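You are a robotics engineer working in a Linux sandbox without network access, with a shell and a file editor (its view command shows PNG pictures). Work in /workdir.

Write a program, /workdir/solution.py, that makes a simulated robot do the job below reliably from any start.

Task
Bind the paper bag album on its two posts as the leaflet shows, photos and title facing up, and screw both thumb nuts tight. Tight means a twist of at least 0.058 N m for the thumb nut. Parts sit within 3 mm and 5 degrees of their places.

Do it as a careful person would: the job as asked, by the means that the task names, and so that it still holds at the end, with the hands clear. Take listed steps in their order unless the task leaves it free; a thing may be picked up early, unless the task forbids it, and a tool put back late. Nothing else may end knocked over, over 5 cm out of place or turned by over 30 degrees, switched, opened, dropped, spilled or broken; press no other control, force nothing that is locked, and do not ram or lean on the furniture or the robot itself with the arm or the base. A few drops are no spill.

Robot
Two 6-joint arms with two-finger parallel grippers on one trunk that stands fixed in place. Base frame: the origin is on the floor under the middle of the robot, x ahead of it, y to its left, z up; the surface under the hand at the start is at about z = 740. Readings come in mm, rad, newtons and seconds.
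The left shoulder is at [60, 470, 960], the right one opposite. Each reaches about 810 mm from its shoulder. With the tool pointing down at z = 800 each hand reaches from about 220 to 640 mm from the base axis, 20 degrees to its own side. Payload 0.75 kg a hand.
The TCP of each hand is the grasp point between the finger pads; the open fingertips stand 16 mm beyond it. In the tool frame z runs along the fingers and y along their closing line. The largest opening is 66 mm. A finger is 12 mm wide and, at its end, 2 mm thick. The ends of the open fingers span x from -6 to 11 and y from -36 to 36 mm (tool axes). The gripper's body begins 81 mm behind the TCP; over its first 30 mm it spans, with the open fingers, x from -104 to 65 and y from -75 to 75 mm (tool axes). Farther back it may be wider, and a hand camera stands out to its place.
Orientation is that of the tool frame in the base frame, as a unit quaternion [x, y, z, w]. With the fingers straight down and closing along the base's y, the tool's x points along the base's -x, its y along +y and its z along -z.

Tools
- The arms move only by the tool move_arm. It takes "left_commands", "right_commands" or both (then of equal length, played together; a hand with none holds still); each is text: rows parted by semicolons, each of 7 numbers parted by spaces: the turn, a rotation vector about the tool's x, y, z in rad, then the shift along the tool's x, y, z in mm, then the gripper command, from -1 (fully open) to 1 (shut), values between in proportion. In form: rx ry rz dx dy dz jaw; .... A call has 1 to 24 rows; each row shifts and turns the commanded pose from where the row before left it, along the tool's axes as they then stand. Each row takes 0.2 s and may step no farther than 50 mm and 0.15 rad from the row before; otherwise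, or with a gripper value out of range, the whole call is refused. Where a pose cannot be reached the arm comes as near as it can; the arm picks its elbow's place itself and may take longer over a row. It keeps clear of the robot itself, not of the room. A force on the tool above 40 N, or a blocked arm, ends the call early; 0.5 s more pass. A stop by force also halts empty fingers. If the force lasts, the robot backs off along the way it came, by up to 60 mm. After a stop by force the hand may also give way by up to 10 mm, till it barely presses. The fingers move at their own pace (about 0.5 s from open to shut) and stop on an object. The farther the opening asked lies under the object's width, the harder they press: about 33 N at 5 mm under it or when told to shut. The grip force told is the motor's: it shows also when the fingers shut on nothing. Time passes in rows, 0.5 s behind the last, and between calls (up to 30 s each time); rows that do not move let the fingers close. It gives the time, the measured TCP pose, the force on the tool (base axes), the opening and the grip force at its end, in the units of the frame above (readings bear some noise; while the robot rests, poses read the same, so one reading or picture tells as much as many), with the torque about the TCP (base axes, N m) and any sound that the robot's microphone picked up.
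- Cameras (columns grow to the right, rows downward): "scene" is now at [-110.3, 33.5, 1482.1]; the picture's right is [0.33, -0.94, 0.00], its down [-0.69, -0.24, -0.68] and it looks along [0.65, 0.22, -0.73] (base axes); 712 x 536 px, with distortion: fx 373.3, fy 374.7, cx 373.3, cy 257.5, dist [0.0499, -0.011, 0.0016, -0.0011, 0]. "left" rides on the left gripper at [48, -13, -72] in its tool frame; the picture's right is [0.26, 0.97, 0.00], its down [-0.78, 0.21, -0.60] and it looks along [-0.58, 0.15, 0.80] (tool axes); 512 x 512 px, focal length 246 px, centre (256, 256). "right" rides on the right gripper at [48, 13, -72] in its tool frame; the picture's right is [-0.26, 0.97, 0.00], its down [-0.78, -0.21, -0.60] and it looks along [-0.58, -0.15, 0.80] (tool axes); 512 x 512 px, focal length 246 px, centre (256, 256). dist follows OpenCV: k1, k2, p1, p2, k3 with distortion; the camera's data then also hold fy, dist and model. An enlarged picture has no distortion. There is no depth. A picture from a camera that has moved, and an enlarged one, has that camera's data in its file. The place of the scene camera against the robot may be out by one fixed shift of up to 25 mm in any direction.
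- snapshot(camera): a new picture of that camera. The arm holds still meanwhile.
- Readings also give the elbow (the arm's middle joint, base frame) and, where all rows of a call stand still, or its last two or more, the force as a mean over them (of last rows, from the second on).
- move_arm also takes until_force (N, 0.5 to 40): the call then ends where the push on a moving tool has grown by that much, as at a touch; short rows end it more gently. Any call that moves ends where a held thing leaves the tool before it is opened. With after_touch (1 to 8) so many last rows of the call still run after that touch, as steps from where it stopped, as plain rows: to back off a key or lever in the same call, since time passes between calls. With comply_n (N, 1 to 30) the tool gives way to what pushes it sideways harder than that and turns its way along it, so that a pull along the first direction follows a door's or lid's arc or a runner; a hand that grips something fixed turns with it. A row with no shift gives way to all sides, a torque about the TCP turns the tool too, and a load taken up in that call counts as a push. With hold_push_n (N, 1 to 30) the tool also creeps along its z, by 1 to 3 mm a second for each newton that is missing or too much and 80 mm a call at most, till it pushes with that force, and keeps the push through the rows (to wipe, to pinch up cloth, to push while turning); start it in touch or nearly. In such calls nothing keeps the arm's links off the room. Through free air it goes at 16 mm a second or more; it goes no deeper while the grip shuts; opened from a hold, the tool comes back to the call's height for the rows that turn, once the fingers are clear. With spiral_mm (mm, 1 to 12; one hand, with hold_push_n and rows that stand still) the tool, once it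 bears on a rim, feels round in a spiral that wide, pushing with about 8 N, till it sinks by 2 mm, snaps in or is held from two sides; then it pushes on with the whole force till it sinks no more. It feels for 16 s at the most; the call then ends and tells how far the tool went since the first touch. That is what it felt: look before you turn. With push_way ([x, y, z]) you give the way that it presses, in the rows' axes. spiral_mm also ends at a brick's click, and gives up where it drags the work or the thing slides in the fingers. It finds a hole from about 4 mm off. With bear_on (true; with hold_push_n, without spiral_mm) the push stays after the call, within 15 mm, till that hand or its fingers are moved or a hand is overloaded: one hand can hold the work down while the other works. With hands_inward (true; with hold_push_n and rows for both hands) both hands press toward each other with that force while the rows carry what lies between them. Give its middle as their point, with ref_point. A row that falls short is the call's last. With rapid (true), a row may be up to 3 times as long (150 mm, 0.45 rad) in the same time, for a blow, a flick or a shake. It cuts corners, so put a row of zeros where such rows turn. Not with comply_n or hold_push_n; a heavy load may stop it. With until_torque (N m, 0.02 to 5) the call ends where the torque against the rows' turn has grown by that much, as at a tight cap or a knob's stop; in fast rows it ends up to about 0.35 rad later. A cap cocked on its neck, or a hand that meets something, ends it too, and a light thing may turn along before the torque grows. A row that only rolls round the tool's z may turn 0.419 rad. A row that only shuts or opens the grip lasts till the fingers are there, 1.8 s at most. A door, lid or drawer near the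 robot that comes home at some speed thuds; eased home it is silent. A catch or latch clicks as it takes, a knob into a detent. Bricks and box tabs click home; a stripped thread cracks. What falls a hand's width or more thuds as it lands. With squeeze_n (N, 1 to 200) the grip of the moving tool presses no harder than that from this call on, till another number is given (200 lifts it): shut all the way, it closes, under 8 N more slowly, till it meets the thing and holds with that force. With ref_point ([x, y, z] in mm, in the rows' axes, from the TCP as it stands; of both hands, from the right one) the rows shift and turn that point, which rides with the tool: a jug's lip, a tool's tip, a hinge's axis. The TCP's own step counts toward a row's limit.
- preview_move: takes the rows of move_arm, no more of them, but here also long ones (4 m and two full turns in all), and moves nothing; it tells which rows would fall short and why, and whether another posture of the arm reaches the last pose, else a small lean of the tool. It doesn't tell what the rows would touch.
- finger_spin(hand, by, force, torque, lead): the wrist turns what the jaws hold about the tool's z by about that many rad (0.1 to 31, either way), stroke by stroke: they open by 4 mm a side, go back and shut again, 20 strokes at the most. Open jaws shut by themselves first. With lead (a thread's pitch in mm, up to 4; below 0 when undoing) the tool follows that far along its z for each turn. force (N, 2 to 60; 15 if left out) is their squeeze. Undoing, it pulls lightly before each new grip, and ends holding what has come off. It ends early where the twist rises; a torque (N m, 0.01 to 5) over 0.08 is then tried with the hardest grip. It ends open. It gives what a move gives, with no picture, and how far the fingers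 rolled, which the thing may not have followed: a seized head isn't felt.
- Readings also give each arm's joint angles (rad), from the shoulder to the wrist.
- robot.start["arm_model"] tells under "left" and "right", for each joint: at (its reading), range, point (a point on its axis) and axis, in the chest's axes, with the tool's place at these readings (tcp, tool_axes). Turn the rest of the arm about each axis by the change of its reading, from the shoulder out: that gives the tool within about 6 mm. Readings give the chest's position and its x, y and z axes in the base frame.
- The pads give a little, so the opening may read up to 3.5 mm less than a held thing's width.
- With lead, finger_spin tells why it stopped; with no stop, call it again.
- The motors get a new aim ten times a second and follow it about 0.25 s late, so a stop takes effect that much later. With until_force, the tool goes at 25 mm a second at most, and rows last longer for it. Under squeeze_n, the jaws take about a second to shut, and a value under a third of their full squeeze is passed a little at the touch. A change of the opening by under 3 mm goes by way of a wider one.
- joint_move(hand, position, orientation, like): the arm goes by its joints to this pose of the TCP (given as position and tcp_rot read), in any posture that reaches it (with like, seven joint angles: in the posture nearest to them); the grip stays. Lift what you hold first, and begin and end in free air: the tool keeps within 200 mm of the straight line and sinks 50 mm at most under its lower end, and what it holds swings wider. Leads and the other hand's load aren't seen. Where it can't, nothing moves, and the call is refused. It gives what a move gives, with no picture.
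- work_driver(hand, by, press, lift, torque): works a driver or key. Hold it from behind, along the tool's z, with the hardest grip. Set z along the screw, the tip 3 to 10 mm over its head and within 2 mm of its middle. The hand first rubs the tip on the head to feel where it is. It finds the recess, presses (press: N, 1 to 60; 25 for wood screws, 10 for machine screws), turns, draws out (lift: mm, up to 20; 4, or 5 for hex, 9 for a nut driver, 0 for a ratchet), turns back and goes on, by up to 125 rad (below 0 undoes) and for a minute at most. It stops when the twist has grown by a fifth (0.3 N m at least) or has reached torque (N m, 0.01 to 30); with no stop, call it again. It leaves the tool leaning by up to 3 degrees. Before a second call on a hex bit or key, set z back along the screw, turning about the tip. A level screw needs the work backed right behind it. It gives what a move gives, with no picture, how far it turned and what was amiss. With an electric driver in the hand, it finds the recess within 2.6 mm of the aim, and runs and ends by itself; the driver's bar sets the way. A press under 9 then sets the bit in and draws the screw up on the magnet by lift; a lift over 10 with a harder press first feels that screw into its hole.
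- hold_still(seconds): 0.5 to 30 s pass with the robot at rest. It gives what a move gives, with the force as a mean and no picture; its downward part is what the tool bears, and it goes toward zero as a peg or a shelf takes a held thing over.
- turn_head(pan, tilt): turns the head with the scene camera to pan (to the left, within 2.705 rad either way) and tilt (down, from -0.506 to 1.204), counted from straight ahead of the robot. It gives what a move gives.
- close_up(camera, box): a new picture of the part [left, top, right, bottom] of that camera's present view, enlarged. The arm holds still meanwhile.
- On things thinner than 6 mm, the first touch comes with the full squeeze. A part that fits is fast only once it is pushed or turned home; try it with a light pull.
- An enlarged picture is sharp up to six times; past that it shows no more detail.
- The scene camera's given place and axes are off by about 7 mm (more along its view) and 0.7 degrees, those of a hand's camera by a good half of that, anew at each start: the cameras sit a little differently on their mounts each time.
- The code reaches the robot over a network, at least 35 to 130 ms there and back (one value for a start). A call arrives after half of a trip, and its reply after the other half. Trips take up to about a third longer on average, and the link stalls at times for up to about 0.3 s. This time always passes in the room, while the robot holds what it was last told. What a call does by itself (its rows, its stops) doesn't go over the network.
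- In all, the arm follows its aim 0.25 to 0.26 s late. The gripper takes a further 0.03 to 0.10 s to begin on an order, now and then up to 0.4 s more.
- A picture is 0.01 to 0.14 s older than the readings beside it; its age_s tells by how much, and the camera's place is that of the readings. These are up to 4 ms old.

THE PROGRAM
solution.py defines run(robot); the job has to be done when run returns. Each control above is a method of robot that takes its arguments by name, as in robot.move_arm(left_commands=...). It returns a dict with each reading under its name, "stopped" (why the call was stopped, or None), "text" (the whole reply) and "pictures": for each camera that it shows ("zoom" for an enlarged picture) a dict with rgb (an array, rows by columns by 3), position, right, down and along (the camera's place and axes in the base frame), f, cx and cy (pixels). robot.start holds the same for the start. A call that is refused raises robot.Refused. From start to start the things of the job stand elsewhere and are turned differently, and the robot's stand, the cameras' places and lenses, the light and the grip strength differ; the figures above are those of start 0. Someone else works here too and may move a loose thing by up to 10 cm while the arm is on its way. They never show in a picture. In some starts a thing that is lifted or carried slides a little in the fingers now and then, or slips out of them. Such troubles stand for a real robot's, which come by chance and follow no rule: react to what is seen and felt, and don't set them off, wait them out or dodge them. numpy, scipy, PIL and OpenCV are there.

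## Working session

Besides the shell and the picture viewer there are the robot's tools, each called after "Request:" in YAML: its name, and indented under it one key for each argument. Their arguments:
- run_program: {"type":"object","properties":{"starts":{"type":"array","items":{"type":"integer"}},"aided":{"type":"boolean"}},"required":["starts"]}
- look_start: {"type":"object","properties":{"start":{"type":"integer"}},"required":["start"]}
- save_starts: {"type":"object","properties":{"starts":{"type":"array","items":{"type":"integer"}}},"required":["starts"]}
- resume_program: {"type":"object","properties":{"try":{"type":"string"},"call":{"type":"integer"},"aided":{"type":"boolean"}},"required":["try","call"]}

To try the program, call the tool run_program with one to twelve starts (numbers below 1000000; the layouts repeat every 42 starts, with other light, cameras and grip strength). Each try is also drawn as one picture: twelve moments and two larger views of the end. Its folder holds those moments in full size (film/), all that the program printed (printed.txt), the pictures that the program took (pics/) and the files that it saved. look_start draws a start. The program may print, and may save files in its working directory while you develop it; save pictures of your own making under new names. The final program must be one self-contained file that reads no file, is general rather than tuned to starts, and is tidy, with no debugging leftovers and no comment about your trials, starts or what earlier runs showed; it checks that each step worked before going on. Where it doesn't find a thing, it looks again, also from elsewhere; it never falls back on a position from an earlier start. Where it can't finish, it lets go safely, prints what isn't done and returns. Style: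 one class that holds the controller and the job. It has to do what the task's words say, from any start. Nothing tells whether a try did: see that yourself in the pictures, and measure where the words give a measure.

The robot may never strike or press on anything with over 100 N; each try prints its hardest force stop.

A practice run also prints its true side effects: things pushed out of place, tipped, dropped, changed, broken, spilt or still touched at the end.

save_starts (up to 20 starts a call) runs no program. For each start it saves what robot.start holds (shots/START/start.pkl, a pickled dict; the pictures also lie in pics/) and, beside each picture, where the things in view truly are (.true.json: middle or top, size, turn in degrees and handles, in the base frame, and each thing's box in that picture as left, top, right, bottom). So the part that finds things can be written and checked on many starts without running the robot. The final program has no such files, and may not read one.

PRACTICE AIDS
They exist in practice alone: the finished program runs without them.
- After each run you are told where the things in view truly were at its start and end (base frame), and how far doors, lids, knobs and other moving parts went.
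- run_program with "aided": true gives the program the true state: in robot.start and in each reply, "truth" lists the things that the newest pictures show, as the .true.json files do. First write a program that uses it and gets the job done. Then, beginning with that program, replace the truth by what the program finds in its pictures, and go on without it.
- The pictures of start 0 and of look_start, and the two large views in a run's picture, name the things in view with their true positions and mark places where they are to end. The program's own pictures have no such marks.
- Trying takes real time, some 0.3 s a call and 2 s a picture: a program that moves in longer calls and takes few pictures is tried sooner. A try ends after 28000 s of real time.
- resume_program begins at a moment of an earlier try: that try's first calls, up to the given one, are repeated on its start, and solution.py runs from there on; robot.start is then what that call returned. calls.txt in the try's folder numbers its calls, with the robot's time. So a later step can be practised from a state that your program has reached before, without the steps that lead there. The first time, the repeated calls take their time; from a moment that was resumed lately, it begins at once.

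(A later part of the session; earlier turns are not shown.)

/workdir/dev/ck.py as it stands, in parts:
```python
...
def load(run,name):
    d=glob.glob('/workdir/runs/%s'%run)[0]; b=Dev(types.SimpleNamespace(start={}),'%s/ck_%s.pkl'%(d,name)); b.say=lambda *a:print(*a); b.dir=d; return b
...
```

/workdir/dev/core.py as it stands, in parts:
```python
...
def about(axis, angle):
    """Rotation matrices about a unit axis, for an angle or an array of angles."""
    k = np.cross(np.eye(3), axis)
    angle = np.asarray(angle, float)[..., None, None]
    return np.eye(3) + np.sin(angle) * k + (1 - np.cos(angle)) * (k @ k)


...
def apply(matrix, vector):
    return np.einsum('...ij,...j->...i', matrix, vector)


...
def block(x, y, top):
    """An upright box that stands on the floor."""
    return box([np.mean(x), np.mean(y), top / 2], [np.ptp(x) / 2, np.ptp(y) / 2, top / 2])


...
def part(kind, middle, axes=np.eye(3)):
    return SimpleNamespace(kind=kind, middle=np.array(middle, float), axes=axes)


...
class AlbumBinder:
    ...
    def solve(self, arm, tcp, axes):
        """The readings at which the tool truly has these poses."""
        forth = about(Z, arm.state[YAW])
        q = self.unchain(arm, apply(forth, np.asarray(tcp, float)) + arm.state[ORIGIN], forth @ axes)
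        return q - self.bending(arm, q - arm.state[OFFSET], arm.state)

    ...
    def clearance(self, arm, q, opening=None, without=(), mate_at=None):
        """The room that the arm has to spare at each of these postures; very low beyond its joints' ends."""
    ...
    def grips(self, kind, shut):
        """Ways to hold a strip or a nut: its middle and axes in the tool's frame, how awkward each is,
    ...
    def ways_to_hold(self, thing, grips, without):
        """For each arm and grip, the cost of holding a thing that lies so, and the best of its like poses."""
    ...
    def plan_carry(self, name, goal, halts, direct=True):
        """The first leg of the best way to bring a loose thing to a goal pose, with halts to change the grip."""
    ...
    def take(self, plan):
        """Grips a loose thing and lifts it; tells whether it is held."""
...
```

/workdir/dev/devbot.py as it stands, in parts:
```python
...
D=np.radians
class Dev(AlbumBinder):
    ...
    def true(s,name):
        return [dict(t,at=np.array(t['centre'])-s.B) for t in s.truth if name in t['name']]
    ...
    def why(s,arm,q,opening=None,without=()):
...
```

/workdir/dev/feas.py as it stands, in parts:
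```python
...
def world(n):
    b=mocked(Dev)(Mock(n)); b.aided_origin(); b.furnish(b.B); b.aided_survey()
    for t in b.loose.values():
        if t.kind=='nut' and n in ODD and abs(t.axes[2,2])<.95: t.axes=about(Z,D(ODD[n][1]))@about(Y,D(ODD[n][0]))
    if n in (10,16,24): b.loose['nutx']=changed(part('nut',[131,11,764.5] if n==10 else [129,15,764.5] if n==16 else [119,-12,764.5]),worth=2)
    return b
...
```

Request:
run_program:
  starts: [194,196,197,198,199,203,204,205,206,207,209,178]
  aided: true

```text
start 194: the program ran to its end; ended at 532 s after 339 calls; force stops 0; side effects: none; picture: runs/037_start194/film.png
truly, at the start (base frame, mm): paper bag page middle [521.0, -155.0, 819.0], turned -180.0 degrees; spacer strip middle [360.0, 262.0, 760.0], turned -60.0 degrees; paper bag page middle [347.0, -155.0, 819.0], turned -180.0 degrees; spacer strip middle [328.0, 98.0, 760.0], turned 149.0 degrees; paper bag page middle [463.0, -155.0, 819.0], turned -180.0 degrees; spacer strip middle [510.0, 297.0, 760.0], turned 25.0 degrees; paper bag page middle [405.0, -155.0, 819.0], turned -180.0 degrees; spacer strip middle [588.0, 384.0, 760.0], turned 177.0 degrees; floral front cover middle [582.0, -155.0, 822.0], turned -21.0 degrees; thumb nut middle [364.0, -75.0, 765.0], turned -6.0 degrees; thumb nut middle [576.0, 181.0, 765.0], turned -120.0 degrees; post-bound back cover middle [505.0, 80.0, 826.0], turned -90.0 degrees; binding project board middle [465.0, 80.0, 774.0], turned -90.0 degrees
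truly, at the end (base frame, mm): paper bag page middle [505.0, 81.0, 810.0], turned -90.0 degrees; spacer strip middle [504.0, 133.0, 820.0], turned -90.0 degrees; paper bag page middle [505.0, 81.0, 818.0], turned -90.0 degrees; spacer strip middle [504.0, 133.0, 812.0], turned 90.0 degrees; paper bag page middle [504.0, 81.0, 826.0], turned -90.0 degrees; spacer strip middle [504.0, 133.0, 828.0], turned -90.0 degrees; paper bag page middle [504.0, 81.0, 834.0], turned -91.0 degrees; spacer strip middle [504.0, 133.0, 836.0], turned -90.0 degrees; floral front cover middle [504.0, 81.0, 839.0], turned -90.0 degrees; thumb nut middle [540.0, 132.0, 853.0], turned 82.0 degrees; thumb nut middle [470.0, 132.0, 853.0], turned -41.0 degrees

start 196: the program ran to its end; ended at 506 s after 342 calls; force stops 0; side effects: none; picture: runs/037_start196/film.png
truly, at the start (base frame, mm): paper bag page middle [521.0, -155.0, 819.0], turned -180.0 degrees; spacer strip middle [597.0, 138.0, 760.0], turned 177.0 degrees; paper bag page middle [347.0, -155.0, 819.0], turned -180.0 degrees; spacer strip middle [407.0, 73.0, 760.0], turned 170.0 degrees; paper bag page middle [463.0, -155.0, 819.0], turned -180.0 degrees; spacer strip middle [335.0, 134.0, 760.0], turned -168.0 degrees; paper bag page middle [405.0, -155.0, 819.0], turned -180.0 degrees; spacer strip middle [439.0, 189.0, 760.0], turned 94.0 degrees; floral front cover middle [582.0, -155.0, 822.0], turned -17.0 degrees; thumb nut middle [614.0, 378.0, 765.0], turned 85.0 degrees; thumb nut middle [336.0, 359.0, 765.0], turned -64.0 degrees; post-bound back cover middle [505.0, 80.0, 826.0], turned -90.0 degrees; binding project board middle [465.0, 80.0, 774.0], turned -90.0 degrees
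truly, at the end (base frame, mm): paper bag page middle [505.0, 80.0, 810.0], turned -90.0 degrees; spacer strip middle [504.0, 132.0, 836.0], turned -90.0 degrees; paper bag page middle [505.0, 80.0, 818.0], turned -90.0 degrees; spacer strip middle [504.0, 133.0, 828.0], turned 90.0 degrees; paper bag page middle [504.0, 80.0, 826.0], turned -91.0 degrees; spacer strip middle [505.0, 132.0, 812.0], turned 90.0 degrees; paper bag page middle [504.0, 80.0, 834.0], turned -91.0 degrees; spacer strip middle [505.0, 132.0, 820.0], turned 90.0 degrees; floral front cover middle [503.0, 80.0, 839.0], turned -91.0 degrees; thumb nut middle [540.0, 132.0, 853.0], turned 57.0 degrees; thumb nut middle [470.0, 132.0, 853.0], turned -117.0 degrees

start 197: the program ran to its end; ended at 479 s after 323 calls; force stops 0; side effects: none; picture: runs/037_start197/film.png
truly, at the start (base frame, mm): paper bag page middle [521.0, -155.0, 819.0], turned -180.0 degrees; spacer strip middle [412.0, 1.0, 760.0], turned 165.0 degrees; paper bag page middle [347.0, -155.0, 819.0], turned -180.0 degrees; spacer strip middle [404.0, 175.0, 760.0], turned -24.0 degrees; paper bag page middle [463.0, -155.0, 819.0], turned -180.0 degrees; spacer strip middle [412.0, 371.0, 760.0], turned 89.0 degrees; paper bag page middle [405.0, -155.0, 819.0], turned -180.0 degrees; spacer strip middle [334.0, 285.0, 760.0], turned -167.0 degrees; floral front cover middle [582.0, -155.0, 822.0], turned -19.0 degrees; thumb nut middle [404.0, 99.0, 765.0], turned 90.0 degrees; thumb nut middle [541.0, 411.0, 765.0], turned 12.0 degrees; post-bound back cover middle [505.0, 80.0, 826.0], turned -90.0 degrees; binding project board middle [465.0, 80.0, 774.0], turned -90.0 degrees
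truly, at the end (base frame, mm): paper bag page middle [505.0, 79.0, 810.0], turned -90.0 degrees; spacer strip middle [505.0, 131.0, 836.0], turned -90.0 degrees; paper bag page middle [505.0, 79.0, 818.0], turned -89.0 degrees; spacer strip middle [504.0, 131.0, 812.0], turned -90.0 degrees; paper bag page middle [505.0, 79.0, 826.0], turned -89.0 degrees; spacer strip middle [505.0, 132.0, 828.0], turned -89.0 degrees; paper bag page middle [505.0, 79.0, 834.0], turned -90.0 degrees; spacer strip middle [506.0, 131.0, 820.0], turned 91.0 degrees; floral front cover middle [505.0, 79.0, 839.0], turned -90.0 degrees; thumb nut middle [540.0, 132.0, 853.0], turned 90.0 degrees; thumb nut middle [470.0, 132.0, 853.0], turned -22.0 degrees

start 198: the program ran to its end; ended at 510 s after 375 calls; force stops 0; side effects: none; picture: runs/037_start198/film.png
truly, at the start (base frame, mm): paper bag page middle [521.0, -255.0, 819.0], turned -180.0 degrees; spacer strip middle [344.0, 296.0, 760.0], turned -109.0 degrees; paper bag page middle [347.0, -255.0, 819.0], turned -180.0 degrees; spacer strip middle [578.0, 84.0, 760.0], turned -114.0 degrees; paper bag page middle [463.0, -255.0, 819.0], turned -180.0 degrees; spacer strip middle [521.0, 199.0, 760.0], turned 19.0 degrees; paper bag page middle [405.0, -255.0, 819.0], turned -180.0 degrees; spacer strip middle [520.0, 286.0, 770.0], turned -90.0 degrees; floral front cover middle [582.0, -255.0, 822.0], turned -22.0 degrees; thumb nut middle [320.0, -95.0, 765.0], turned 107.0 degrees; thumb nut middle [512.0, 361.0, 747.0], turned -74.0 degrees; post-bound back cover middle [505.0, -20.0, 826.0], turned -90.0 degrees; binding project board middle [465.0, -20.0, 774.0], turned -90.0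 degrees
truly, at the end (base frame, mm): paper bag page middle [505.0, -19.0, 810.0], turned -90.0 degrees; spacer strip middle [505.0, 33.0, 820.0], turned 89.0 degrees; paper bag page middle [504.0, -19.0, 818.0], turned -91.0 degrees; spacer strip middle [505.0, 32.0, 836.0], turned -91.0 degrees; paper bag page middle [504.0, -19.0, 826.0], turned -91.0 degrees; spacer strip middle [505.0, 33.0, 812.0], turned 90.0 degrees; paper bag page middle [503.0, -19.0, 834.0], turned -91.0 degrees; spacer strip middle [505.0, 33.0, 828.0], turned -90.0 degrees; floral front cover middle [503.0, -19.0, 839.0], turned -91.0 degrees; thumb nut middle [540.0, 32.0, 853.0], turned -177.0 degrees; thumb nut middle [470.0, 32.0, 853.0], turned -112.0 degrees; cloth middle [674.0, 483.0, 746.0], its own corners [[536.0, 585.0, 743.0], [535.0, 378.0, 745.0], [825.0, 403.0, 741.0], [812.0, 541.0, 741.0]], 59% lying open

start 199: the program ran to its end; ended at 495 s after 353 calls; force stops 0; side effects: none; picture: runs/037_start199/film.png
truly, at the start (base frame, mm): paper bag page middle [521.0, -105.0, 819.0], turned -180.0 degrees; spacer strip middle [521.0, 419.0, 760.0], turned -164.0 degrees; paper bag page middle [347.0, -105.0, 819.0], turned -180.0 degrees; spacer strip middle [520.0, 342.0, 770.0], turned -90.0 degrees; paper bag page middle [463.0, -105.0, 819.0], turned -180.0 degrees; spacer strip middle [416.0, 436.0, 760.0], turned -59.0 degrees; paper bag page middle [405.0, -105.0, 819.0], turned -180.0 degrees; spacer strip middle [385.0, 144.0, 760.0], turned -8.0 degrees; floral front cover middle [582.0, -105.0, 822.0], turned -22.0 degrees; thumb nut middle [355.0, -11.0, 765.0], turned 61.0 degrees; thumb nut middle [488.0, 242.0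, 765.0], turned 105.0 degrees; post-bound back cover middle [505.0, 130.0, 826.0], turned -90.0 degrees; binding project board middle [465.0, 130.0, 774.0], turned -90.0 degrees
truly, at the end (base frame, mm): paper bag page middle [504.0, 130.0, 810.0], turned -90.0 degrees; spacer strip middle [504.0, 183.0, 828.0], turned 90.0 degrees; paper bag page middle [504.0, 131.0, 818.0], turned -90.0 degrees; spacer strip middle [504.0, 182.0, 820.0], turned 90.0 degrees; paper bag page middle [504.0, 131.0, 826.0], turned -90.0 degrees; spacer strip middle [504.0, 182.0, 836.0], turned 89.0 degrees; paper bag page middle [503.0, 130.0, 834.0], turned -91.0 degrees; spacer strip middle [504.0, 182.0, 812.0], turned -90.0 degrees; floral front cover middle [503.0, 130.0, 839.0], turned -91.0 degrees; thumb nut middle [540.0, 182.0, 853.0], turned 68.0 degrees; thumb nut middle [470.0, 182.0, 853.0], turned -113.0 degrees

start 203: the program ran to its end; ended at 475 s after 330 calls; force stops 0; side effects: none; picture: runs/037_start203/film.png
truly, at the start (base frame, mm): paper bag page middle [521.0, -205.0, 819.0], turned -180.0 degrees; spacer strip middle [350.0, -8.0, 760.0], turned -153.0 degrees; paper bag page middle [347.0, -205.0, 819.0], turned -180.0 degrees; spacer strip middle [362.0, 287.0, 760.0], turned 81.0 degrees; paper bag page middle [463.0, -205.0, 819.0], turned -180.0 degrees; spacer strip middle [334.0, 123.0, 760.0], turned 45.0 degrees; paper bag page middle [405.0, -205.0, 819.0], turned -180.0 degrees; spacer strip middle [526.0, 165.0, 760.0], turned 91.0 degrees; floral front cover middle [582.0, -205.0, 822.0], turned -19.0 degrees; thumb nut middle [434.0, 242.0, 765.0], turned -29.0 degrees; thumb nut middle [581.0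, 119.0, 765.0], turned 63.0 degrees; post-bound back cover middle [505.0, 30.0, 826.0], turned -90.0 degrees; binding project board middle [465.0, 30.0, 774.0], turned -90.0 degrees
truly, at the end (base frame, mm): paper bag page middle [505.0, 31.0, 810.0], turned -90.0 degrees; spacer strip middle [504.0, 82.0, 836.0], turned -90.0 degrees; paper bag page middle [504.0, 30.0, 818.0], turned -91.0 degrees; spacer strip middle [504.0, 83.0, 828.0], turned -90.0 degrees; paper bag page middle [504.0, 31.0, 826.0], turned -91.0 degrees; spacer strip middle [504.0, 82.0, 812.0], turned -91.0 degrees; paper bag page middle [503.0, 30.0, 834.0], turned -91.0 degrees; spacer strip middle [505.0, 83.0, 820.0], turned 89.0 degrees; floral front cover middle [503.0, 30.0, 839.0], turned -91.0 degrees; thumb nut middle [540.0, 82.0, 853.0], turned -67.0 degrees; thumb nut middle [470.0, 82.0, 853.0], turned 118.0 degrees

start 204: the program ran to its end; ended at 546 s after 353 calls; force stops 0; side effects: none; picture: runs/037_start204/film.png
truly, at the start (base frame, mm): paper bag page middle [521.0, -155.0, 819.0], turned -180.0 degrees; spacer strip middle [363.0, 86.0, 760.0], turned -38.0 degrees; paper bag page middle [347.0, -155.0, 819.0], turned -180.0 degrees; spacer strip middle [550.0, -44.0, 760.0], turned -85.0 degrees; paper bag page middle [463.0, -155.0, 819.0], turned -180.0 degrees; spacer strip middle [520.0, 339.0, 770.0], turned -90.0 degrees; paper bag page middle [405.0, -155.0, 819.0], turned -180.0 degrees; spacer strip middle [380.0, 399.0, 760.0], turned -112.0 degrees; floral front cover middle [582.0, -155.0, 822.0], turned -16.0 degrees; thumb nut middle [600.0, 165.0, 765.0], turned 126.0 degrees; thumb nut middle [486.0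, 405.0, 765.0], turned -73.0 degrees; post-bound back cover middle [505.0, 80.0, 826.0], turned -90.0 degrees; binding project board middle [465.0, 80.0, 774.0], turned -90.0 degrees
truly, at the end (base frame, mm): paper bag page middle [505.0, 80.0, 810.0], turned -90.0 degrees; spacer strip middle [506.0, 132.0, 812.0], turned -90.0 degrees; paper bag page middle [505.0, 80.0, 818.0], turned -90.0 degrees; spacer strip middle [505.0, 132.0, 836.0], turned -92.0 degrees; paper bag page middle [505.0, 81.0, 826.0], turned -90.0 degrees; spacer strip middle [505.0, 132.0, 820.0], turned 88.0 degrees; paper bag page middle [504.0, 80.0, 834.0], turned -92.0 degrees; spacer strip middle [506.0, 132.0, 828.0], turned 90.0 degrees; floral front cover middle [504.0, 80.0, 839.0], turned -91.0 degrees; thumb nut middle [540.0, 132.0, 853.0], turned -173.0 degrees; thumb nut middle [470.0, 132.0, 853.0], turned 86.0 degrees

start 205: the program ran to its end; ended at 497 s after 329 calls; force stops 0; side effects: none; picture: runs/037_start205/film.png
truly, at the start (base frame, mm): paper bag page middle [471.0, -155.0, 819.0], turned -180.0 degrees; spacer strip middle [460.0, 221.0, 760.0], turned -24.0 degrees; paper bag page middle [297.0, -155.0, 819.0], turned -180.0 degrees; spacer strip middle [285.0, 355.0, 760.0], turned -26.0 degrees; paper bag page middle [413.0, -155.0, 819.0], turned -180.0 degrees; spacer strip middle [354.0, 189.0, 760.0], turned 5.0 degrees; paper bag page middle [355.0, -155.0, 819.0], turned -180.0 degrees; spacer strip middle [470.0, 386.0, 770.0], turned -90.0 degrees; floral front cover middle [532.0, -155.0, 822.0], turned -22.0 degrees; thumb nut middle [344.0, 64.0, 765.0], turned 26.0 degrees; thumb nut middle [596.0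, 261.0, 747.0], turned 136.0 degrees; post-bound back cover middle [455.0, 80.0, 826.0], turned -90.0 degrees; binding project board middle [415.0, 80.0, 774.0], turned -90.0 degrees; album binding leaflet middle [752.0, -15.0, 873.0], turned -98.0 degrees
truly, at the end (base frame, mm): paper bag page middle [455.0, 79.0, 810.0], turned -90.0 degrees; spacer strip middle [454.0, 131.0, 820.0], turned 90.0 degrees; paper bag page middle [455.0, 79.0, 818.0], turned -90.0 degrees; paper bag page middle [455.0, 79.0, 826.0], turned -90.0 degrees; spacer strip middle [455.0, 131.0, 812.0], turned 90.0 degrees; paper bag page middle [454.0, 80.0, 834.0], turned -91.0 degrees; spacer strip middle [455.0, 132.0, 828.0], turned 91.0 degrees; floral front cover middle [453.0, 79.0, 839.0], turned -91.0 degrees; thumb nut middle [490.0, 132.0, 853.0], turned -15.0 degrees; thumb nut middle [420.0, 132.0, 853.0], turned 137.0 degrees; cloth middle [624.0, 583.0, 746.0], its own corners [[486.0, 685.0, 743.0], [485.0, 478.0, 745.0], [775.0, 503.0, 741.0], [761.0, 642.0, 741.0]], 59% lying open

start 206: the program ran to its end; ended at 504 s after 350 calls; force stops 0; side effects: none; picture: runs/037_start206/film.png
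truly, at the start (base frame, mm): paper bag page middle [471.0, -155.0, 819.0], turned -180.0 degrees; spacer strip middle [347.0, 15.0, 760.0], turned -148.0 degrees; paper bag page middle [297.0, -155.0, 819.0], turned -180.0 degrees; spacer strip middle [557.0, 366.0, 760.0], turned -19.0 degrees; paper bag page middle [413.0, -155.0, 819.0], turned -180.0 degrees; spacer strip middle [354.0, 339.0, 760.0], turned -142.0 degrees; paper bag page middle [355.0, -155.0, 819.0], turned -180.0 degrees; spacer strip middle [424.0, 415.0, 760.0], turned -90.0 degrees; floral front cover middle [532.0, -155.0, 822.0], turned -23.0 degrees; thumb nut middle [381.0, -72.0, 765.0], turned -127.0 degrees; thumb nut middle [312.0, 166.0, 765.0], turned 24.0 degrees; post-bound back cover middle [455.0, 80.0, 826.0], turned -90.0 degrees; binding project board middle [415.0, 80.0, 774.0], turned -90.0 degrees
truly, at the end (base frame, mm): paper bag page middle [454.0, 80.0, 810.0], turned -89.0 degrees; spacer strip middle [454.0, 133.0, 836.0], turned 90.0 degrees; paper bag page middle [456.0, 80.0, 818.0], turned -89.0 degrees; spacer strip middle [455.0, 133.0, 820.0], turned -90.0 degrees; paper bag page middle [454.0, 81.0, 826.0], turned -90.0 degrees; spacer strip middle [455.0, 132.0, 812.0], turned 90.0 degrees; paper bag page middle [454.0, 81.0, 834.0], turned -90.0 degrees; spacer strip middle [455.0, 132.0, 828.0], turned 90.0 degrees; floral front cover middle [454.0, 81.0, 839.0], turned -90.0 degrees; thumb nut middle [420.0, 132.0, 853.0], turned -99.0 degrees; thumb nut middle [490.0, 132.0, 853.0], turned -34.0 degrees; cloth middle [624.0, 583.0, 746.0], its own corners [[486.0, 685.0, 743.0], [485.0, 478.0, 745.0], [775.0, 503.0, 741.0], [762.0, 641.0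, 741.0]], 59% lying open

start 207: the program ran to its end; ended at 547 s after 352 calls; force stops 0; side effects: none; picture: runs/037_start207/film.png
truly, at the start (base frame, mm): paper bag page middle [521.0, -155.0, 819.0], turned -180.0 degrees; spacer strip middle [333.0, 351.0, 760.0], turned 140.0 degrees; paper bag page middle [347.0, -155.0, 819.0], turned -180.0 degrees; spacer strip middle [391.0, 165.0, 760.0], turned -157.0 degrees; paper bag page middle [463.0, -155.0, 819.0], turned -180.0 degrees; spacer strip middle [336.0, 224.0, 760.0], turned -175.0 degrees; paper bag page middle [405.0, -155.0, 819.0], turned -180.0 degrees; spacer strip middle [520.0, 386.0, 770.0], turned -90.0 degrees; floral front cover middle [582.0, -155.0, 822.0], turned -22.0 degrees; thumb nut middle [470.0, 189.0, 765.0], turned 137.0 degrees; thumb nut middle [312.0, 117.0, 765.0], turned -70.0 degrees; post-bound back cover middle [505.0, 80.0, 826.0], turned -90.0 degrees; binding project board middle [465.0, 80.0, 774.0], turned -90.0 degrees
truly, at the end (base frame, mm): paper bag page middle [506.0, 80.0, 810.0], turned -90.0 degrees; spacer strip middle [506.0, 132.0, 828.0], turned -90.0 degrees; paper bag page middle [506.0, 80.0, 818.0], turned -90.0 degrees; spacer strip middle [506.0, 132.0, 836.0], turned -91.0 degrees; paper bag page middle [506.0, 80.0, 826.0], turned -91.0 degrees; spacer strip middle [505.0, 132.0, 812.0], turned 90.0 degrees; paper bag page middle [505.0, 80.0, 834.0], turned -90.0 degrees; spacer strip middle [506.0, 132.0, 820.0], turned 90.0 degrees; floral front cover middle [505.0, 80.0, 839.0], turned -91.0 degrees; thumb nut middle [471.0, 132.0, 853.0], turned -113.0 degrees; thumb nut middle [541.0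, 132.0, 853.0], turned -113.0 degrees

start 209: the program ran to its end; ended at 468 s after 330 calls; force stops 0; side effects: none; picture: runs/037_start209/film.png
truly, at the start (base frame, mm): paper bag page middle [521.0, -255.0, 819.0], turned -180.0 degrees; spacer strip middle [370.0, 129.0, 760.0], turned 114.0 degrees; paper bag page middle [347.0, -255.0, 819.0], turned -180.0 degrees; spacer strip middle [318.0, 248.0, 760.0], turned 4.0 degrees; paper bag page middle [463.0, -255.0, 819.0], turned -180.0 degrees; spacer strip middle [375.0, -6.0, 760.0], turned 124.0 degrees; paper bag page middle [405.0, -255.0, 819.0], turned -180.0 degrees; spacer strip middle [521.0, 240.0, 760.0], turned 141.0 degrees; floral front cover middle [582.0, -255.0, 822.0], turned -22.0 degrees; thumb nut middle [334.0, 57.0, 765.0], turned -74.0 degrees; thumb nut middle [353.0, 307.0, 765.0], turned -90.0 degrees; post-bound back cover middle [505.0, -20.0, 826.0], turned -90.0 degrees; binding project board middle [465.0, -20.0, 774.0], turned -90.0 degrees
truly, at the end (base frame, mm): paper bag page middle [504.0, -20.0, 810.0], turned -90.0 degrees; spacer strip middle [505.0, 33.0, 812.0], turned 90.0 degrees; paper bag page middle [504.0, -19.0, 818.0], turned -90.0 degrees; spacer strip middle [504.0, 32.0, 828.0], turned -90.0 degrees; paper bag page middle [503.0, -19.0, 826.0], turned -91.0 degrees; spacer strip middle [504.0, 33.0, 836.0], turned 89.0 degrees; paper bag page middle [503.0, -19.0, 834.0], turned -91.0 degrees; spacer strip middle [504.0, 32.0, 820.0], turned 90.0 degrees; floral front cover middle [503.0, -19.0, 839.0], turned -91.0 degrees; thumb nut middle [540.0, 32.0, 853.0], turned 6.0 degrees; thumb nut middle [470.0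, 32.0, 853.0], turned -129.0 degrees; cloth middle [674.0, 483.0, 746.0], its own corners [[536.0, 585.0, 743.0], [535.0, 378.0, 745.0], [825.0, 403.0, 741.0], [812.0, 541.0, 741.0]], 59% lying open

start 178: the program ran to its end; ended at 574 s after 384 calls; force stops 0; side effects: none; picture: runs/037_start178/film.png
truly, at the start (base frame, mm): paper bag page middle [471.0, -105.0, 819.0], turned -180.0 degrees; spacer strip middle [328.0, 115.0, 760.0], turned 128.0 degrees; paper bag page middle [297.0, -105.0, 819.0], turned -180.0 degrees; spacer strip middle [307.0, 214.0, 760.0], turned 138.0 degrees; paper bag page middle [413.0, -105.0, 819.0], turned -180.0 degrees; spacer strip middle [498.0, 427.0, 760.0], turned -178.0 degrees; paper bag page middle [355.0, -105.0, 819.0], turned -180.0 degrees; spacer strip middle [322.0, 433.0, 760.0], turned 70.0 degrees; floral front cover middle [532.0, -105.0, 822.0], turned -20.0 degrees; thumb nut middle [289.0, 326.0, 765.0], turned 58.0 degrees; post-bound back cover middle [455.0, 130.0, 826.0], turned -90.0 degrees; binding project board middle [415.0, 130.0, 774.0], turned -90.0 degrees
truly, at the end (base frame, mm): paper bag page middle [454.0, 130.0, 810.0], turned -90.0 degrees; spacer strip middle [455.0, 182.0, 812.0], turned -89.0 degrees; paper bag page middle [454.0, 130.0, 818.0], turned -90.0 degrees; spacer strip middle [454.0, 181.0, 820.0], turned 90.0 degrees; paper bag page middle [454.0, 130.0, 826.0], turned -90.0 degrees; paper bag page middle [454.0, 130.0, 834.0], turned -91.0 degrees; spacer strip middle [454.0, 181.0, 828.0], turned -90.0 degrees; floral front cover middle [453.0, 130.0, 839.0], turned -91.0 degrees; thumb nut middle [490.0, 182.0, 853.0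], turned -18.0 degrees; thumb nut middle [420.0, 182.0, 853.0], turned -180.0 degrees; cloth middle [624.0, 633.0, 746.0], its own corners [[486.0, 735.0, 743.0], [485.0, 528.0, 745.0], [775.0, 553.0, 741.0], [762.0, 691.0, 741.0]], 59% lying open
```

```bash
cd /workdir; grep -H "TROUBLE\|NOT THERE\|MISSED\|STOP\|SOUND" runs/037_*/out.txt | cut -c1-170; echo; grep -h "holes fit" runs/037_*/out.txt | awk '{print $4}' | sort -n | head -20 | tr '\n' ' '; grep -H "plan" runs/037_start178/out.txt | cut -c20-200
```

```text
runs/037_start178/out.txt:108   MISSED

0.09 0.11 0.11 0.15 0.16 0.16 0.17 0.17 0.19 0.20 0.20 0.21 0.35 0.36 0.37 0.38 0.39 0.39 0.39 0.39 ut.txt:43   plan nut10 left 8.0 [ -90.  -110.   764.5] [130.84  10.92 764.5 ] tool [ 0.2  -0.04 -0.98] skew 0.00
ut.txt:94   plan strip11 left 0.9 final [-86.7 -14.7 760. ] tool [ 0.22  0.17 -0.96] skew 0.00
ut.txt:112   plan strip17 left 0.9 final [-94.88 -81.77 760.  ] tool [-0.22 -0.17 -0.96] skew 0.00
ut.txt:159   plan strip19 left 0.9 final [-108.01   84.    760.  ] tool [ 0.19  0.2  -0.96] skew 0.00
ut.txt:213   plan strip22 left 0.9 final [-93.  303.1 760. ] tool [-0.26  0.09 -0.96] skew 0.00
ut.txt:269   plan strip20 left 1.6 final [ 83.05 297.27 760.  ] tool [ 0.01 -0.28 -0.96] skew 0.00
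ut.txt:327   plan nut21 left 0.8 final [-125.99  195.94  764.5 ] tool [ 0.17  0.47 -0.87] skew 0.00
ut.txt:356   plan nut18 left 1.5 final [ -89.51 -108.87  764.5 ] tool [ 0.32  0.27 -0.91] skew 0.00
```

```bash
cd /workdir; python3 dev/feas.py 24 27 16 10 3 20 22 2>&1 | cut -c1-250; ls shots/24 shots/24/pics; python3 - <<'E'
import json
for n in (24,27):
    t=json.load(open('/workdir/shots/%d/pics/000_scene.true.json'%n))
    t=t if isinstance(t,list) else t.get('things',t)
    for x in t: print(n,x['name'],x.get('centre'),x.get('yaw'),x.get('tilt'))
E
```

```text
24 [465  80] EARLY nL99/-54k0.4!-0.6[119 -12 764]0 sL1/16 sL1/16 sL1/16 sL1/16 nL1/30 nL99/-54k0.4!-0.6[119 -12 764]0 41s
27 [465  80] sL1/16 sL1/16 sL1/16 sL99/-48k0.9!-0.6[ 145 -100  760]81 nL1/30 nL1/30 29s
16 [465  80] EARLY nL28/-21k0.4*!0.2[129  15 764]0 sL1/16 sL1/16 sL1/16 sL1/16 nL1/30 nL1/30 29s
10 [415 130] sL1/16 sL1/16 sL1/16 sL2/16 nL1/30 nL14/0* nL1/30 40s
3 [465 180] EARLY nL32/153k0.4*!-0.6[199 -42 746]-160 sL1/16 sL1/16 sL1/16 sL1/16 nL1/30 nL11/126* nL1/36 51s
20 [465 -20] sL2/24 sL2/24 sR6/39 sR27/-32k0.9*!-0.6[155 -41 760]93 sL2/24 nL1/30 nL1/30 21s
22 [515  30] sL1/24 sL6/-16 sL7/24k0.3 sR17/-48k0.3*[  88 -126  760]-11 sL1/24 nL1/30 nL9/-70* nL1/30 24s
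shots/24:
pics
start.pkl

shots/24/pics:
000_left.json
000_left.png
000_left.true.json
000_right.json
000_right.png
000_right.true.json
000_scene.json
000_scene.png
000_scene.true.json
24 paper bag page [521.0, -155.0, 819.0] -180.0 91
24 spacer strip [532.0, 348.0, 760.0] -7.0 0
24 paper bag page [347.0, -155.0, 819.0] -180.0 91
24 spacer strip [600.0, 353.0, 760.0] -178.0 0
24 paper bag page [463.0, -155.0, 819.0] -180.0 91
24 spacer strip [381.0, 199.0, 760.0] -61.0 0
24 paper bag page [405.0, -155.0, 819.0] -180.0 91
24 spacer strip [337.0, 344.0, 760.0] -27.0 0
24 floral front cover [582.0, -155.0, 822.0] -18.0 90
24 thumb nut [480.0, 191.0, 765.0] -1.0 0
24 post-bound back cover [505.0, 80.0, 826.0] -90.0 0
24 binding project board [465.0, 80.0, 774.0] -90.0 0
27 paper bag page [521.0, -155.0, 819.0] -180.0 91
27 spacer strip [441.0, 342.0, 760.0] 176.0 0
27 paper bag page [347.0, -155.0, 819.0] -180.0 91
27 spacer strip [610.0, -20.0, 760.0] -9.0 0
27 paper bag page [463.0, -155.0, 819.0] -180.0 91
27 spacer strip [518.0, 269.0, 760.0] 147.0 0
27 paper bag page [405.0, -155.0, 819.0] -180.0 91
27 spacer strip [337.0, 333.0, 760.0] -46.0 0
27 floral front cover [582.0, -155.0, 822.0] -22.0 90
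27 thumb nut [344.0, 71.0, 765.0] 111.0 0
27 thumb nut [446.0, 167.0, 765.0] 67.0 0
27 post-bound back cover [505.0, 80.0, 826.0] -90.0 0
27 binding project board [465.0, 80.0, 774.0] -90.0 0
```

```bash
cd /workdir; cat > /tmp/t21.py <<'E'
import sys; sys.path.insert(0,'/workdir/dev')
from feas import *
rng=np.random.default_rng(0); pad=np.array([3.5,0,16])
def strip_opts(b,name,maxskew,maxroll,N=60000):
    t=b.loose[name]; tilt=rng.uniform(-1.05,.7,N); skew=rng.uniform(-maxskew,maxskew,N); along=rng.uniform(-50,50,N); flip=rng.integers(2,size=N); roll=rng.uniform(-maxroll,maxroll,N)
    axes=about(Y,-tilt)@about(X,np.pi+roll)@about(Z,skew); up=axes[...,2]
    middle=pad-(3.5*abs(up[:,:1])+12*abs(up[:,1:2])-2)*up-along[:,None]*axes[...,0]
    tool=t.axes@about(Z,flip*np.pi)@axes.transpose(0,2,1); tcp=t.middle-apply(tool,middle)
    for arm in b.arms:
        q=b.solve(arm,tcp+1.5*Z,tool); ok=np.nonzero(((q>JOINT_LOW+[.1,.02,.07,.1,.1,.1])&(q<JOINT_HIGH-[.1,.02,.1,.1,.1,.1])).all(1))[0]
        if not len(ok): print(arm.name,'none'); continue
        ok=ok[:4000]
        c=np.concatenate([b.clearance(arm,q[o],23+8*maxskew+18*maxskew**2,[name,'board'],mate_at=PARKED) for o in np.array_split(ok,8)])
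        i=ok[c.argmax()]; print('  ',arm.name,len(ok),'best %.1f'%c.max(),'tilt %.0f skew %.2f roll %.2f along %.0f'%(np.degrees(tilt[i]),skew[i],roll[i],along[i]),'z',tool[i][:,2],{k:v for k,v in b.why(arm,q[i],30,[name]).items() if v<c.max()+6})
b=world(27); b.caution=0
name=[k for k,t in b.loose.items() if t.kind=='strip' and t.middle[0]>140][0]
for state in ('early','late','nocover'):
    if state=='late':
        for i in range(4): del b.things['sheet%d'%i]
        b.things['stack']=block(*ALBUM,838)
    if state=='nocover': del b.things['sheet4']
    for ms,mr in ((.3,0),(.6,0),(.9,0),(.9,.15),(1.1,0)):
        print(state,ms,mr); strip_opts(b,name,ms,mr)
E
python3 /tmp/t21.py 2>&1 | cut -c1-200
```

```text
early 0.3 0
left none
   right 2078 best -5.4 tilt 33 skew 0.21 roll 0.00 along -49 z [ 0.2   0.5  -0.84] {'sheet3': -5.4, 'sheet4': -4.5}
early 0.6 0
   left 76 best -15.1 tilt -49 skew -0.54 roll 0.00 along 47 z [ 0.28 -0.7  -0.66] {'nest': -15.1, 'stack': -13.0, 'left brackets': -14.5}
   right 2576 best -1.3 tilt -42 skew 0.56 roll 0.00 along -21 z [ 0.44  0.5  -0.74] {'board': 1.5, 'right brackets': 2.7, 'sheet3': -1.3, 'sheet4': -0.5}
early 0.9 0
   left 325 best -10.7 tilt -36 skew -0.83 roll 0.00 along 49 z [ 0.37 -0.46 -0.81] {'nest': -8.4, 'stack': -9.8, 'right brackets': -6.1}
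   right 2358 best -1.3 tilt -39 skew 0.56 roll 0.00 along -14 z [ 0.42  0.48 -0.77] {'board': 1.5, 'right brackets': 4.3, 'sheet3': 1.9, 'sheet4': -1.3}
early 0.9 0.15
   left 370 best -14.0 tilt -38 skew -0.81 roll 0.12 along 49 z [ 0.44 -0.43 -0.79] {'nest': -13.1, 'stack': -13.9, 'right brackets': -8.2}
   right 2356 best 0.1 tilt -37 skew 0.45 roll -0.12 along -5 z [ 0.42  0.44 -0.8 ] {'board': 0.9, 'right brackets': 3.4, 'sheet3': 1.7, 'sheet4': 2.2}
early 1.1 0
   left 407 best -9.7 tilt -36 skew -1.09 roll 0.00 along 46 z [ 0.47 -0.35 -0.81] {'nest': -8.0, 'stack': -9.7, 'right brackets': -10.8}
   right 2349 best -2.4 tilt -43 skew 1.09 roll 0.00 along 14 z [ 0.65  0.22 -0.73] {'board': 1.5, 'sheet2': 0.3, 'sheet3': 3.2, 'sheet4': -1.0}
late 0.3 0
left none
   right 1967 best -4.3 tilt 32 skew 0.21 roll 0.00 along -49 z [ 0.19  0.5  -0.85] {'board': 1.5, 'sheet4': -4.3}
late 0.6 0
   left 64 best -19.5 tilt -44 skew -0.59 roll 0.00 along 46 z [ 0.29 -0.63 -0.72] {'nest': -19.5, 'stack': -18.1}
   right 2618 best 2.3 tilt -45 skew 0.48 roll 0.00 along -21 z [ 0.43  0.57 -0.7 ] {'board': 1.5, 'nest': 5.0, 'stack': 7.8, 'right brackets': 2.8, 'slot4': 4.5, 'sheet4': 3.2}
late 0.9 0
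   left 316 best -20.8 tilt -44 skew -0.60 roll 0.00 along 50 z [ 0.3  -0.62 -0.72] {'nest': -19.1, 'stack': -17.3}
   right 2319 best 0.1 tilt -41 skew 0.54 roll 0.00 along -16 z [ 0.42  0.5  -0.75] {'board': 1.5, 'right brackets': 3.9, 'sheet4': 0.5}
late 0.9 0.15
   left 349 best -20.5 tilt -45 skew -0.64 roll -0.07 along 49 z [ 0.28 -0.65 -0.71] {'nest': -18.5, 'stack': -16.3}
   right 2415 best 0.3 tilt -36 skew 0.40 roll -0.14 along 1 z [ 0.41  0.44 -0.8 ] {'board': 0.8, 'sheet4': 0.3}
late 1.1 0
   left 362 best -23.7 tilt -45 skew -0.56 roll 0.00 along 49 z [ 0.28 -0.64 -0.71] {'stack': -18.5}
   right 2324 best -1.7 tilt -32 skew 1.06 roll 0.00 along 39 z [ 0.5   0.19 -0.85] {'board': 1.5, 'slot4': 2.4, 'sheet4': -11.0}
nocover 0.3 0
left none
   right 2052 best 19.5 tilt -31 skew 0.22 roll 0.00 along 35 z [ 0.19  0.48 -0.85] {'table': 19.5, 'board': 1.5, 'slot4': 20.6}
nocover 0.6 0
   left 81 best -18.3 tilt -43 skew -0.59 roll 0.00 along 47 z [ 0.29 -0.62 -0.73] {'nest': -17.5, 'stack': -16.7}
   right 2640 best 19.5 tilt -30 skew 0.39 roll 0.00 along 28 z [ 0.26  0.42 -0.87] {'table': 19.5, 'board': 1.5, 'slot4': 20.8}
nocover 0.9 0
   left 383 best -21.2 tilt -45 skew -0.59 roll 0.00 along 47 z [ 0.3  -0.64 -0.71] {'nest': -19.2, 'stack': -18.7}
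   right 2262 best 19.5 tilt -29 skew 0.23 roll 0.00 along 41 z [ 0.19  0.45 -0.87] {'table': 19.5, 'board': 1.5, 'slot4': 17.6}
nocover 0.9 0.15
   left 328 best -21.5 tilt -47 skew -0.62 roll -0.05 along 45 z [ 0.29 -0.67 -0.69] {'nest': -21.2, 'stack': -18.2}
   right 2384 best 19.5 tilt -36 skew 0.50 roll -0.00 along 17 z [ 0.36  0.46 -0.81] {'table': 19.5, 'board': 1.5, 'slot3': 20.7, 'slot4': 22.2}
nocover 1.1 0
   left 337 best -24.8 tilt -47 skew -0.57 roll 0.00 along 46 z [ 0.29 -0.67 -0.68] {'stack': -21.4}
   right 2358 best 19.5 tilt -25 skew 0.45 roll 0.00 along 46 z [ 0.24  0.34 -0.91] {'table': 19.5, 'board': 1.5, 'slot4': 13.1}
```

```bash
cd /workdir; cat > /tmp/t22.py <<'E'
import sys; sys.path.insert(0,'/workdir/dev')
from feas import *
b=world(27)
name=[k for k,t in b.loose.items() if t.kind=='strip' and t.middle[0]>140][0]
for i in range(4): del b.things['sheet%d'%i]
b.things['stack']=block(*ALBUM,838); t=b.loose[name]; b.loose={name:t}
for b.caution in (1,.2,-.6):
  g=b.grips('strip',False); arm=b.right
  alike=t.axes@about(Z,np.arange(2)*np.pi); tool=alike@g.axes.transpose(0,2,1)[:,None]; tcp=t.middle-apply(tool,g.middle[:,None])
  out=[]
  for i in range(len(tool)):
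    for j in range(2):
        q=b.solve(arm,tcp[i,j]+1.5*Z,tool[i,j]); qh=b.solve(arm,tcp[i,j]+35*Z,tool[i,j])
        m=np.minimum(np.minimum(q,qh)-JOINT_LOW,JOINT_HIGH-np.maximum(q,qh))
        if (m>[.1,.02,.1,.1,.1,.1]).all():
            c=b.clearance(arm,np.array([q,qh]),g.opening[i],[name,'board'],mate_at=PARKED); out.append((min(c[0],c[1]-3),c,g.skew[i],tool[i,j][:,2],i,j,q,m))
  out.sort(key=lambda x:-x[0]); print(b.caution,len(out))
  for o in out[:3]: print('  ',o[1:4],o[7],b.why(arm,o[6],g.opening[o[4]],[name]))
print(b.plan_carry(name,part('strip',[40,52,846]),2).cost)
E
python3 /tmp/t22.py 2>&1 | cut -c1-260
```

```text
1 100
   (array([-9.99, -4.13]), np.float64(0.6), array([ 0.51,  0.54, -0.67])) [2.31 0.05 0.37 2.71 0.11 2.65] {'mate': 181.4, 'table': 19.5, 'board': 1.5, 'nest': -5.5, 'stack': -6.3, 'right brackets': -10.0, 'slot3': 14.8, 'slot4': 12.6, 'sheet4': -2.3}
   (array([-7.95, -7.95]), np.float64(0.6), array([ 0.44,  0.47, -0.77])) [2.32 0.03 0.27 2.82 0.33 2.74] {'mate': 182.5, 'table': 19.5, 'board': 1.5, 'nest': 4.2, 'stack': 1.5, 'right brackets': -1.0, 'slot3': 16.4, 'slot4': 15.3, 'sheet4': -8.0}
   (array([-8.92, -8.73]), np.float64(0.8999999999999999), array([ 0.55,  0.31, -0.78])) [2.33 0.25 0.73 2.7  0.12 0.19] {'mate': 182.3, 'table': 19.5, 'board': 1.5, 'slot1': 19.3, 'slot2': -7.5, 'slot3': 20.3, 'slot4': -2.9, 'sheet4': -8.9}
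0.2 100
   (array([-3.63, -3.63]), np.float64(0.6), array([ 0.44,  0.47, -0.77])) [2.32 0.03 0.27 2.82 0.33 2.74] {'mate': 182.5, 'table': 19.5, 'board': 1.5, 'nest': 6.5, 'stack': 3.7, 'right brackets': 1.4, 'slot3': 19.3, 'slot4': 18.2, 'sheet4': -3.6}
   (array([-7.59, -1.73]), np.float64(0.6), array([ 0.51,  0.54, -0.67])) [2.31 0.05 0.37 2.71 0.11 2.65] {'mate': 181.4, 'table': 19.5, 'board': 1.5, 'nest': -4.4, 'stack': -3.9, 'right brackets': -7.6, 'slot3': 18.7, 'slot4': 15.5, 'sheet4': 0.1}
   (array([-6.16, -5.52]), np.float64(0.6), array([ 0.44,  0.47, -0.77])) [2.33 0.07 0.34 2.8  0.29 2.71] {'mate': 185.3, 'table': 19.5, 'board': 1.5, 'nest': 5.4, 'stack': 8.9, 'right brackets': 3.8, 'slot3': 15.2, 'slot4': 19.1, 'sheet4': -6.2}
-0.6 100
   (array([0.49, 0.69]), np.float64(0.6), array([ 0.44,  0.47, -0.77])) [2.32 0.03 0.27 2.82 0.33 2.74] {'mate': 182.5, 'table': 19.5, 'board': 1.5, 'nest': 7.4, 'stack': 5.6, 'right brackets': 3.8, 'slot3': 22.2, 'slot4': 21.2, 'sheet4': 0.5}
   (array([-3.76, -1.84]), np.float64(0.6), array([ 0.44,  0.47, -0.77])) [2.33 0.07 0.34 2.8  0.29 2.71] {'mate': 185.3, 'table': 19.5, 'board': 1.5, 'nest': 6.3, 'stack': 10.8, 'right brackets': 5.1, 'slot3': 18.1, 'slot4': 22.1, 'sheet4': -3.8}
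   (array([-5.51,  0.67]), np.float64(0.6), array([ 0.51,  0.54, -0.67])) [2.31 0.05 0.37 2.71 0.11 2.65] {'mate': 181.4, 'table': 19.5, 'board': 1.5, 'nest': -3.5, 'stack': -1.5, 'right brackets': -5.5, 'slot3': 22.5, 'slot4': 18.5, 'sheet4': 2.5}
inf
```

```bash
cd /workdir; python3 - <<'E'
import pickle,sys
sys.path.insert(0,'dev')
import devbot
L=pickle.load(open('runs/033_start62/log.pkl','rb'))
last=None
for n,c,k,r,_ in L:
    t=r.get('truth')
    if t:
        b=[x for x in t if 'board' in x['name']]
        if b and (b[0]['centre'],b[0]['yaw'])!=last: last=b[0]['centre'],b[0]['yaw']; print(n,c,b[0])
    if r['stopped']: print(n,r['stopped'][:100],r.get('right_ft_force'))
E
grep -n "STOP" runs/033_start62/out.txt | cut -c1-200 | head; cat runs/033_start62/printed.txt | tail -5; cat shots/24/pics/000_scene.true.json | python3 -c "
import json,sys
t=json.load(sys.stdin)
for x in t:
    if 'board' in x['name'] or 'back' in x['name']: print(x)"
```

```text
1 joint_move {'name': 'binding project board', 'centre': [465.0, -20.0, 774.0], 'size': [690.0, 330.0, 68.0], 'yaw': -90.0, 'tilt': 0, 'foot_top_z': [740.0, 808.0]}
175 stopped in row 3 (right hand): the force on the tool passed its limit at 45 N (the readings are from [2.8, 1.7, -1.1]
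246 move_arm {'name': 'binding project board', 'centre': [500.0, -14.0, 774.0], 'size': [690.0, 330.0, 68.0], 'yaw': -86.0, 'tilt': 0, 'foot_top_z': [740.0, 808.0]}
247 move_arm {'name': 'binding project board', 'centre': [501.0, -14.0, 774.0], 'size': [690.0, 330.0, 68.0], 'yaw': -86.0, 'tilt': 0, 'foot_top_z': [740.0, 808.0]}
252 move_arm {'name': 'binding project board', 'centre': [524.0, -21.0, 774.0], 'size': [690.0, 330.0, 68.0], 'yaw': -83.0, 'tilt': 0, 'foot_top_z': [740.0, 808.0]}
253 move_arm {'name': 'binding project board', 'centre': [529.0, -20.0, 774.0], 'size': [690.0, 330.0, 68.0], 'yaw': -82.0, 'tilt': 0, 'foot_top_z': [740.0, 808.0]}
254 move_arm {'name': 'binding project board', 'centre': [530.0, -20.0, 774.0], 'size': [690.0, 330.0, 68.0], 'yaw': -82.0, 'tilt': 0, 'foot_top_z': [740.0, 808.0]}
255 move_arm {'name': 'binding project board', 'centre': [533.0, -20.0, 774.0], 'size': [690.0, 330.0, 68.0], 'yaw': -81.0, 'tilt': 0, 'foot_top_z': [740.0, 808.0]}
89:153 STOP None t: 236.5 | left_position: [519.3, 83.7, 921.9] | left_tcp_rot: [-0.416, 0.895, -0.157, -0.033] | left_ft_force: [-2.9, 2.0, 0.6] | left_ft_torque: [0.11, 0.07, -0.02] | left_grip_widt
90:155 STOP None t: 238.3 | left_position: [519.0, 83.8, 921.7] | left_tcp_rot: [-0.416, 0.895, -0.157, -0.033] | left_ft_force: [-2.1, 2.7, 0.6] | left_ft_torque: [0.1, 0.06, 0.01] | left_grip_width:
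93:158 STOP None t: 240.1 | left_position: [519.0, 83.7, 921.5] | left_tcp_rot: [-0.416, 0.895, -0.157, -0.033] | left_ft_force: [-1.4, 2.6, 0.6] | left_ft_torque: [0.04, 0.03, 0.01] | left_grip_width
94:160 STOP None t: 241.6 | left_position: [519.0, 83.7, 921.4] | left_tcp_rot: [-0.416, 0.895, -0.156, -0.033] | left_ft_force: [-2.7, 1.9, 0.7] | left_ft_torque: [0.04, 0.04, -0.01] | left_grip_widt
95:162 STOP None t: 243.2 | left_position: [519.1, 83.6, 921.3] | left_tcp_rot: [-0.416, 0.895, -0.156, -0.033] | left_ft_force: [-1.8, 1.7, 0.6] | left_ft_torque: [0.05, 0.03, -0.01] | left_grip_widt
96:164 STOP None t: 244.7 | left_position: [519.1, 83.5, 921.1] | left_tcp_rot: [-0.416, 0.895, -0.156, -0.033] | left_ft_force: [-1.7, 2.3, 0.6] | left_ft_torque: [0.08, 0.03, 0.01] | left_grip_width
97:166 STOP None t: 246.2 | left_position: [519.0, 83.5, 921.0] | left_tcp_rot: [-0.416, 0.895, -0.157, -0.034] | left_ft_force: [-2.5, 0.4, 0.8] | left_ft_torque: [0.09, 0.04, 0.0] | left_grip_width:
98:168 STOP None t: 247.8 | left_position: [519.0, 83.4, 920.8] | left_tcp_rot: [-0.416, 0.895, -0.157, -0.034] | left_ft_force: [-2.2, 2.4, 0.9] | left_ft_torque: [0.03, 0.01, -0.02] | left_grip_widt
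100:175 STOP stopped in row 3 (right hand): the force on the tool passed its limit at 45 N (the readings are from after the stop); the commanded pose is now the measured one t: 272.6 | left_position: 
                                                          ~~~~~~^^
  File "/workdir/dev/devbot.py", line 72, in dump
    if s.truth: s.say('  TRUTH',*['%s%s y%d t%d;'%(t['name'].split()[-1],t['at'].astype(int).tolist(),t['yaw'],t['tilt']) for t in s.true('') if 'board' not in t['name']])
                                                                                                      ~^^^^^^^
KeyError: 'yaw'Traceback (most recent call last):
  File "<string>", line 5, in <module>
    if 'board' in x['name'] or 'back' in x['name']: print(x)
                  ~^^^^^^^^
TypeError: string indices must be integers, not 'str'
```

```bash
cd /workdir; cat > /tmp/t23.py <<'E'
import sys; sys.path.insert(0,'/workdir/dev')
from feas import *
for n in map(int,sys.argv[1:]):
    b=world(n)
    kind='strip' if n in (27,20,22) else 'nut'
    name=max([k for k,t in b.loose.items() if t.kind==kind],key=lambda k:b.loose[k].middle[0]-b.loose[k].middle[1]*.5); t=b.loose[name]
    if kind=='strip':
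        for i in range(4): del b.things['sheet%d'%i]
        b.things['stack']=block(*ALBUM,838)
    b.loose={name:t}; goal=part('strip',[40,52,846]) if kind=='strip' else part('nut',[75,52,853])
    o=[a.state.copy() for a in b.arms]; print(n,t.middle)
    for dx,dy,yaw in ((0,0,0),(-40,0,0),(-32,26,0),(-32,-26,0),(-35,0,8),(-35,0,-8),(-30,20,15),(-30,-20,-15)):
        for a,s in zip(b.arms,o): a.state=s.copy(); a.state[ORIGIN]+=[dx,dy,0]; a.state[YAW]+=D(yaw)
        out=[]
        for b.caution in (1,.2,-.6):
            w=b.grips(kind,False); take,_=b.ways_to_hold(t,w,[name]); take=take+b.grips(kind,True).awkward
            s,i=np.unravel_index(take.argmin(),take.shape); out.append('%s%.0f k%.1f'%('LR'[s],take.min(),w.skew[i]))
            if take.min()<99: break
        print('  ',dx,dy,yaw,out,flush=True)
E
(python3 /tmp/t23.py 24 27 3 > /tmp/a.txt 2>&1 &  python3 /tmp/t23.py 16 20 22 > /tmp/b.txt 2>&1; wait); cat /tmp/a.txt /tmp/b.txt
```

```text
24 [119.  -12.  764.5]
   0 0 0 ['Linf k-0.4', 'Linf k-0.4', 'Linf k-0.4']
   -40 0 0 ['Linf k-0.4', 'L16 k-0.2']
   -32 26 0 ['Linf k-0.4', 'L11 k-0.2']
   -32 -26 0 ['Linf k-0.4', 'Linf k-0.4', 'Linf k-0.4']
   -35 0 8 ['Linf k-0.4', 'L11 k-0.2']
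   -35 0 -8 ['Linf k-0.4', 'Linf k-0.4', 'L18 k-0.2']
   -30 20 15 ['L6 k-0.2']
   -30 -20 -15 ['Linf k-0.4', 'Linf k-0.4', 'Linf k-0.4']
27 [ 145. -100.  760.]
   0 0 0 ['Linf k-0.9', 'Linf k-0.9', 'Linf k-0.9']
   -40 0 0 ['Linf k-0.9', 'R13 k0.6']
   -32 26 0 ['Linf k-0.9', 'Linf k-0.9', 'Linf k-0.9']
   -32 -26 0 ['R18 k0.6']
   -35 0 8 ['Linf k-0.9', 'Linf k-0.9', 'Linf k-0.9']
   -35 0 -8 ['R14 k0.6']
   -30 20 15 ['Linf k-0.9', 'L14 k-0.3']
   -30 -20 -15 ['R4 k0.0']
3 [199.  -42.  746.5]
   0 0 0 ['Linf k-0.4', 'Linf k-0.4', 'L15 k0.4']
   -40 0 0 ['L8 k0.0']
   -32 26 0 ['L6 k0.0']
   -32 -26 0 ['L17 k-0.4']
   -35 0 8 ['L7 k0.0']
   -35 0 -8 ['L13 k0.0']
   -30 20 15 ['L4 k0.0']
   -30 -20 -15 ['Linf k-0.4', 'Linf k-0.4', 'L17 k0.4']
16 [129.   15.  764.5]
   0 0 0 ['Linf k-0.4', 'L20 k-0.4']
   -40 0 0 ['L10 k0.0']
   -32 26 0 ['L6 k0.0']
   -32 -26 0 ['L17 k-0.4']
   -35 0 8 ['L7 k0.0']
   -35 0 -8 ['L21 k-0.4']
   -30 20 15 ['L2 k0.0']
   -30 -20 -15 ['Linf k-0.4', 'Linf k-0.4', 'L19 k-0.4']
20 [155. -41. 760.]
   0 0 0 ['Linf k-0.9', 'Linf k-0.9', 'R18 k0.9']
   -40 0 0 ['R8 k0.3']
   -32 26 0 ['R13 k0.3']
   -32 -26 0 ['R7 k0.3']
   -35 0 8 ['Linf k-0.9', 'Linf k-0.9', 'L11 k0.0']
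   -35 0 -8 ['R3 k0.0']
   -30 20 15 ['Linf k-0.9', 'Linf k-0.9', 'L5 k0.0']
   -30 -20 -15 ['R1 k0.0']
22 [  88. -126.  760.]
   0 0 0 ['R9 k-0.3']
   -40 0 0 ['R3 k0.0']
   -32 26 0 ['R9 k-0.3']
   -32 -26 0 ['R2 k0.0']
   -35 0 8 ['R7 k0.0']
   -35 0 -8 ['R2 k0.0']
   -30 20 15 ['R11 k-0.6']
   -30 -20 -15 ['R1 k0.0']
```

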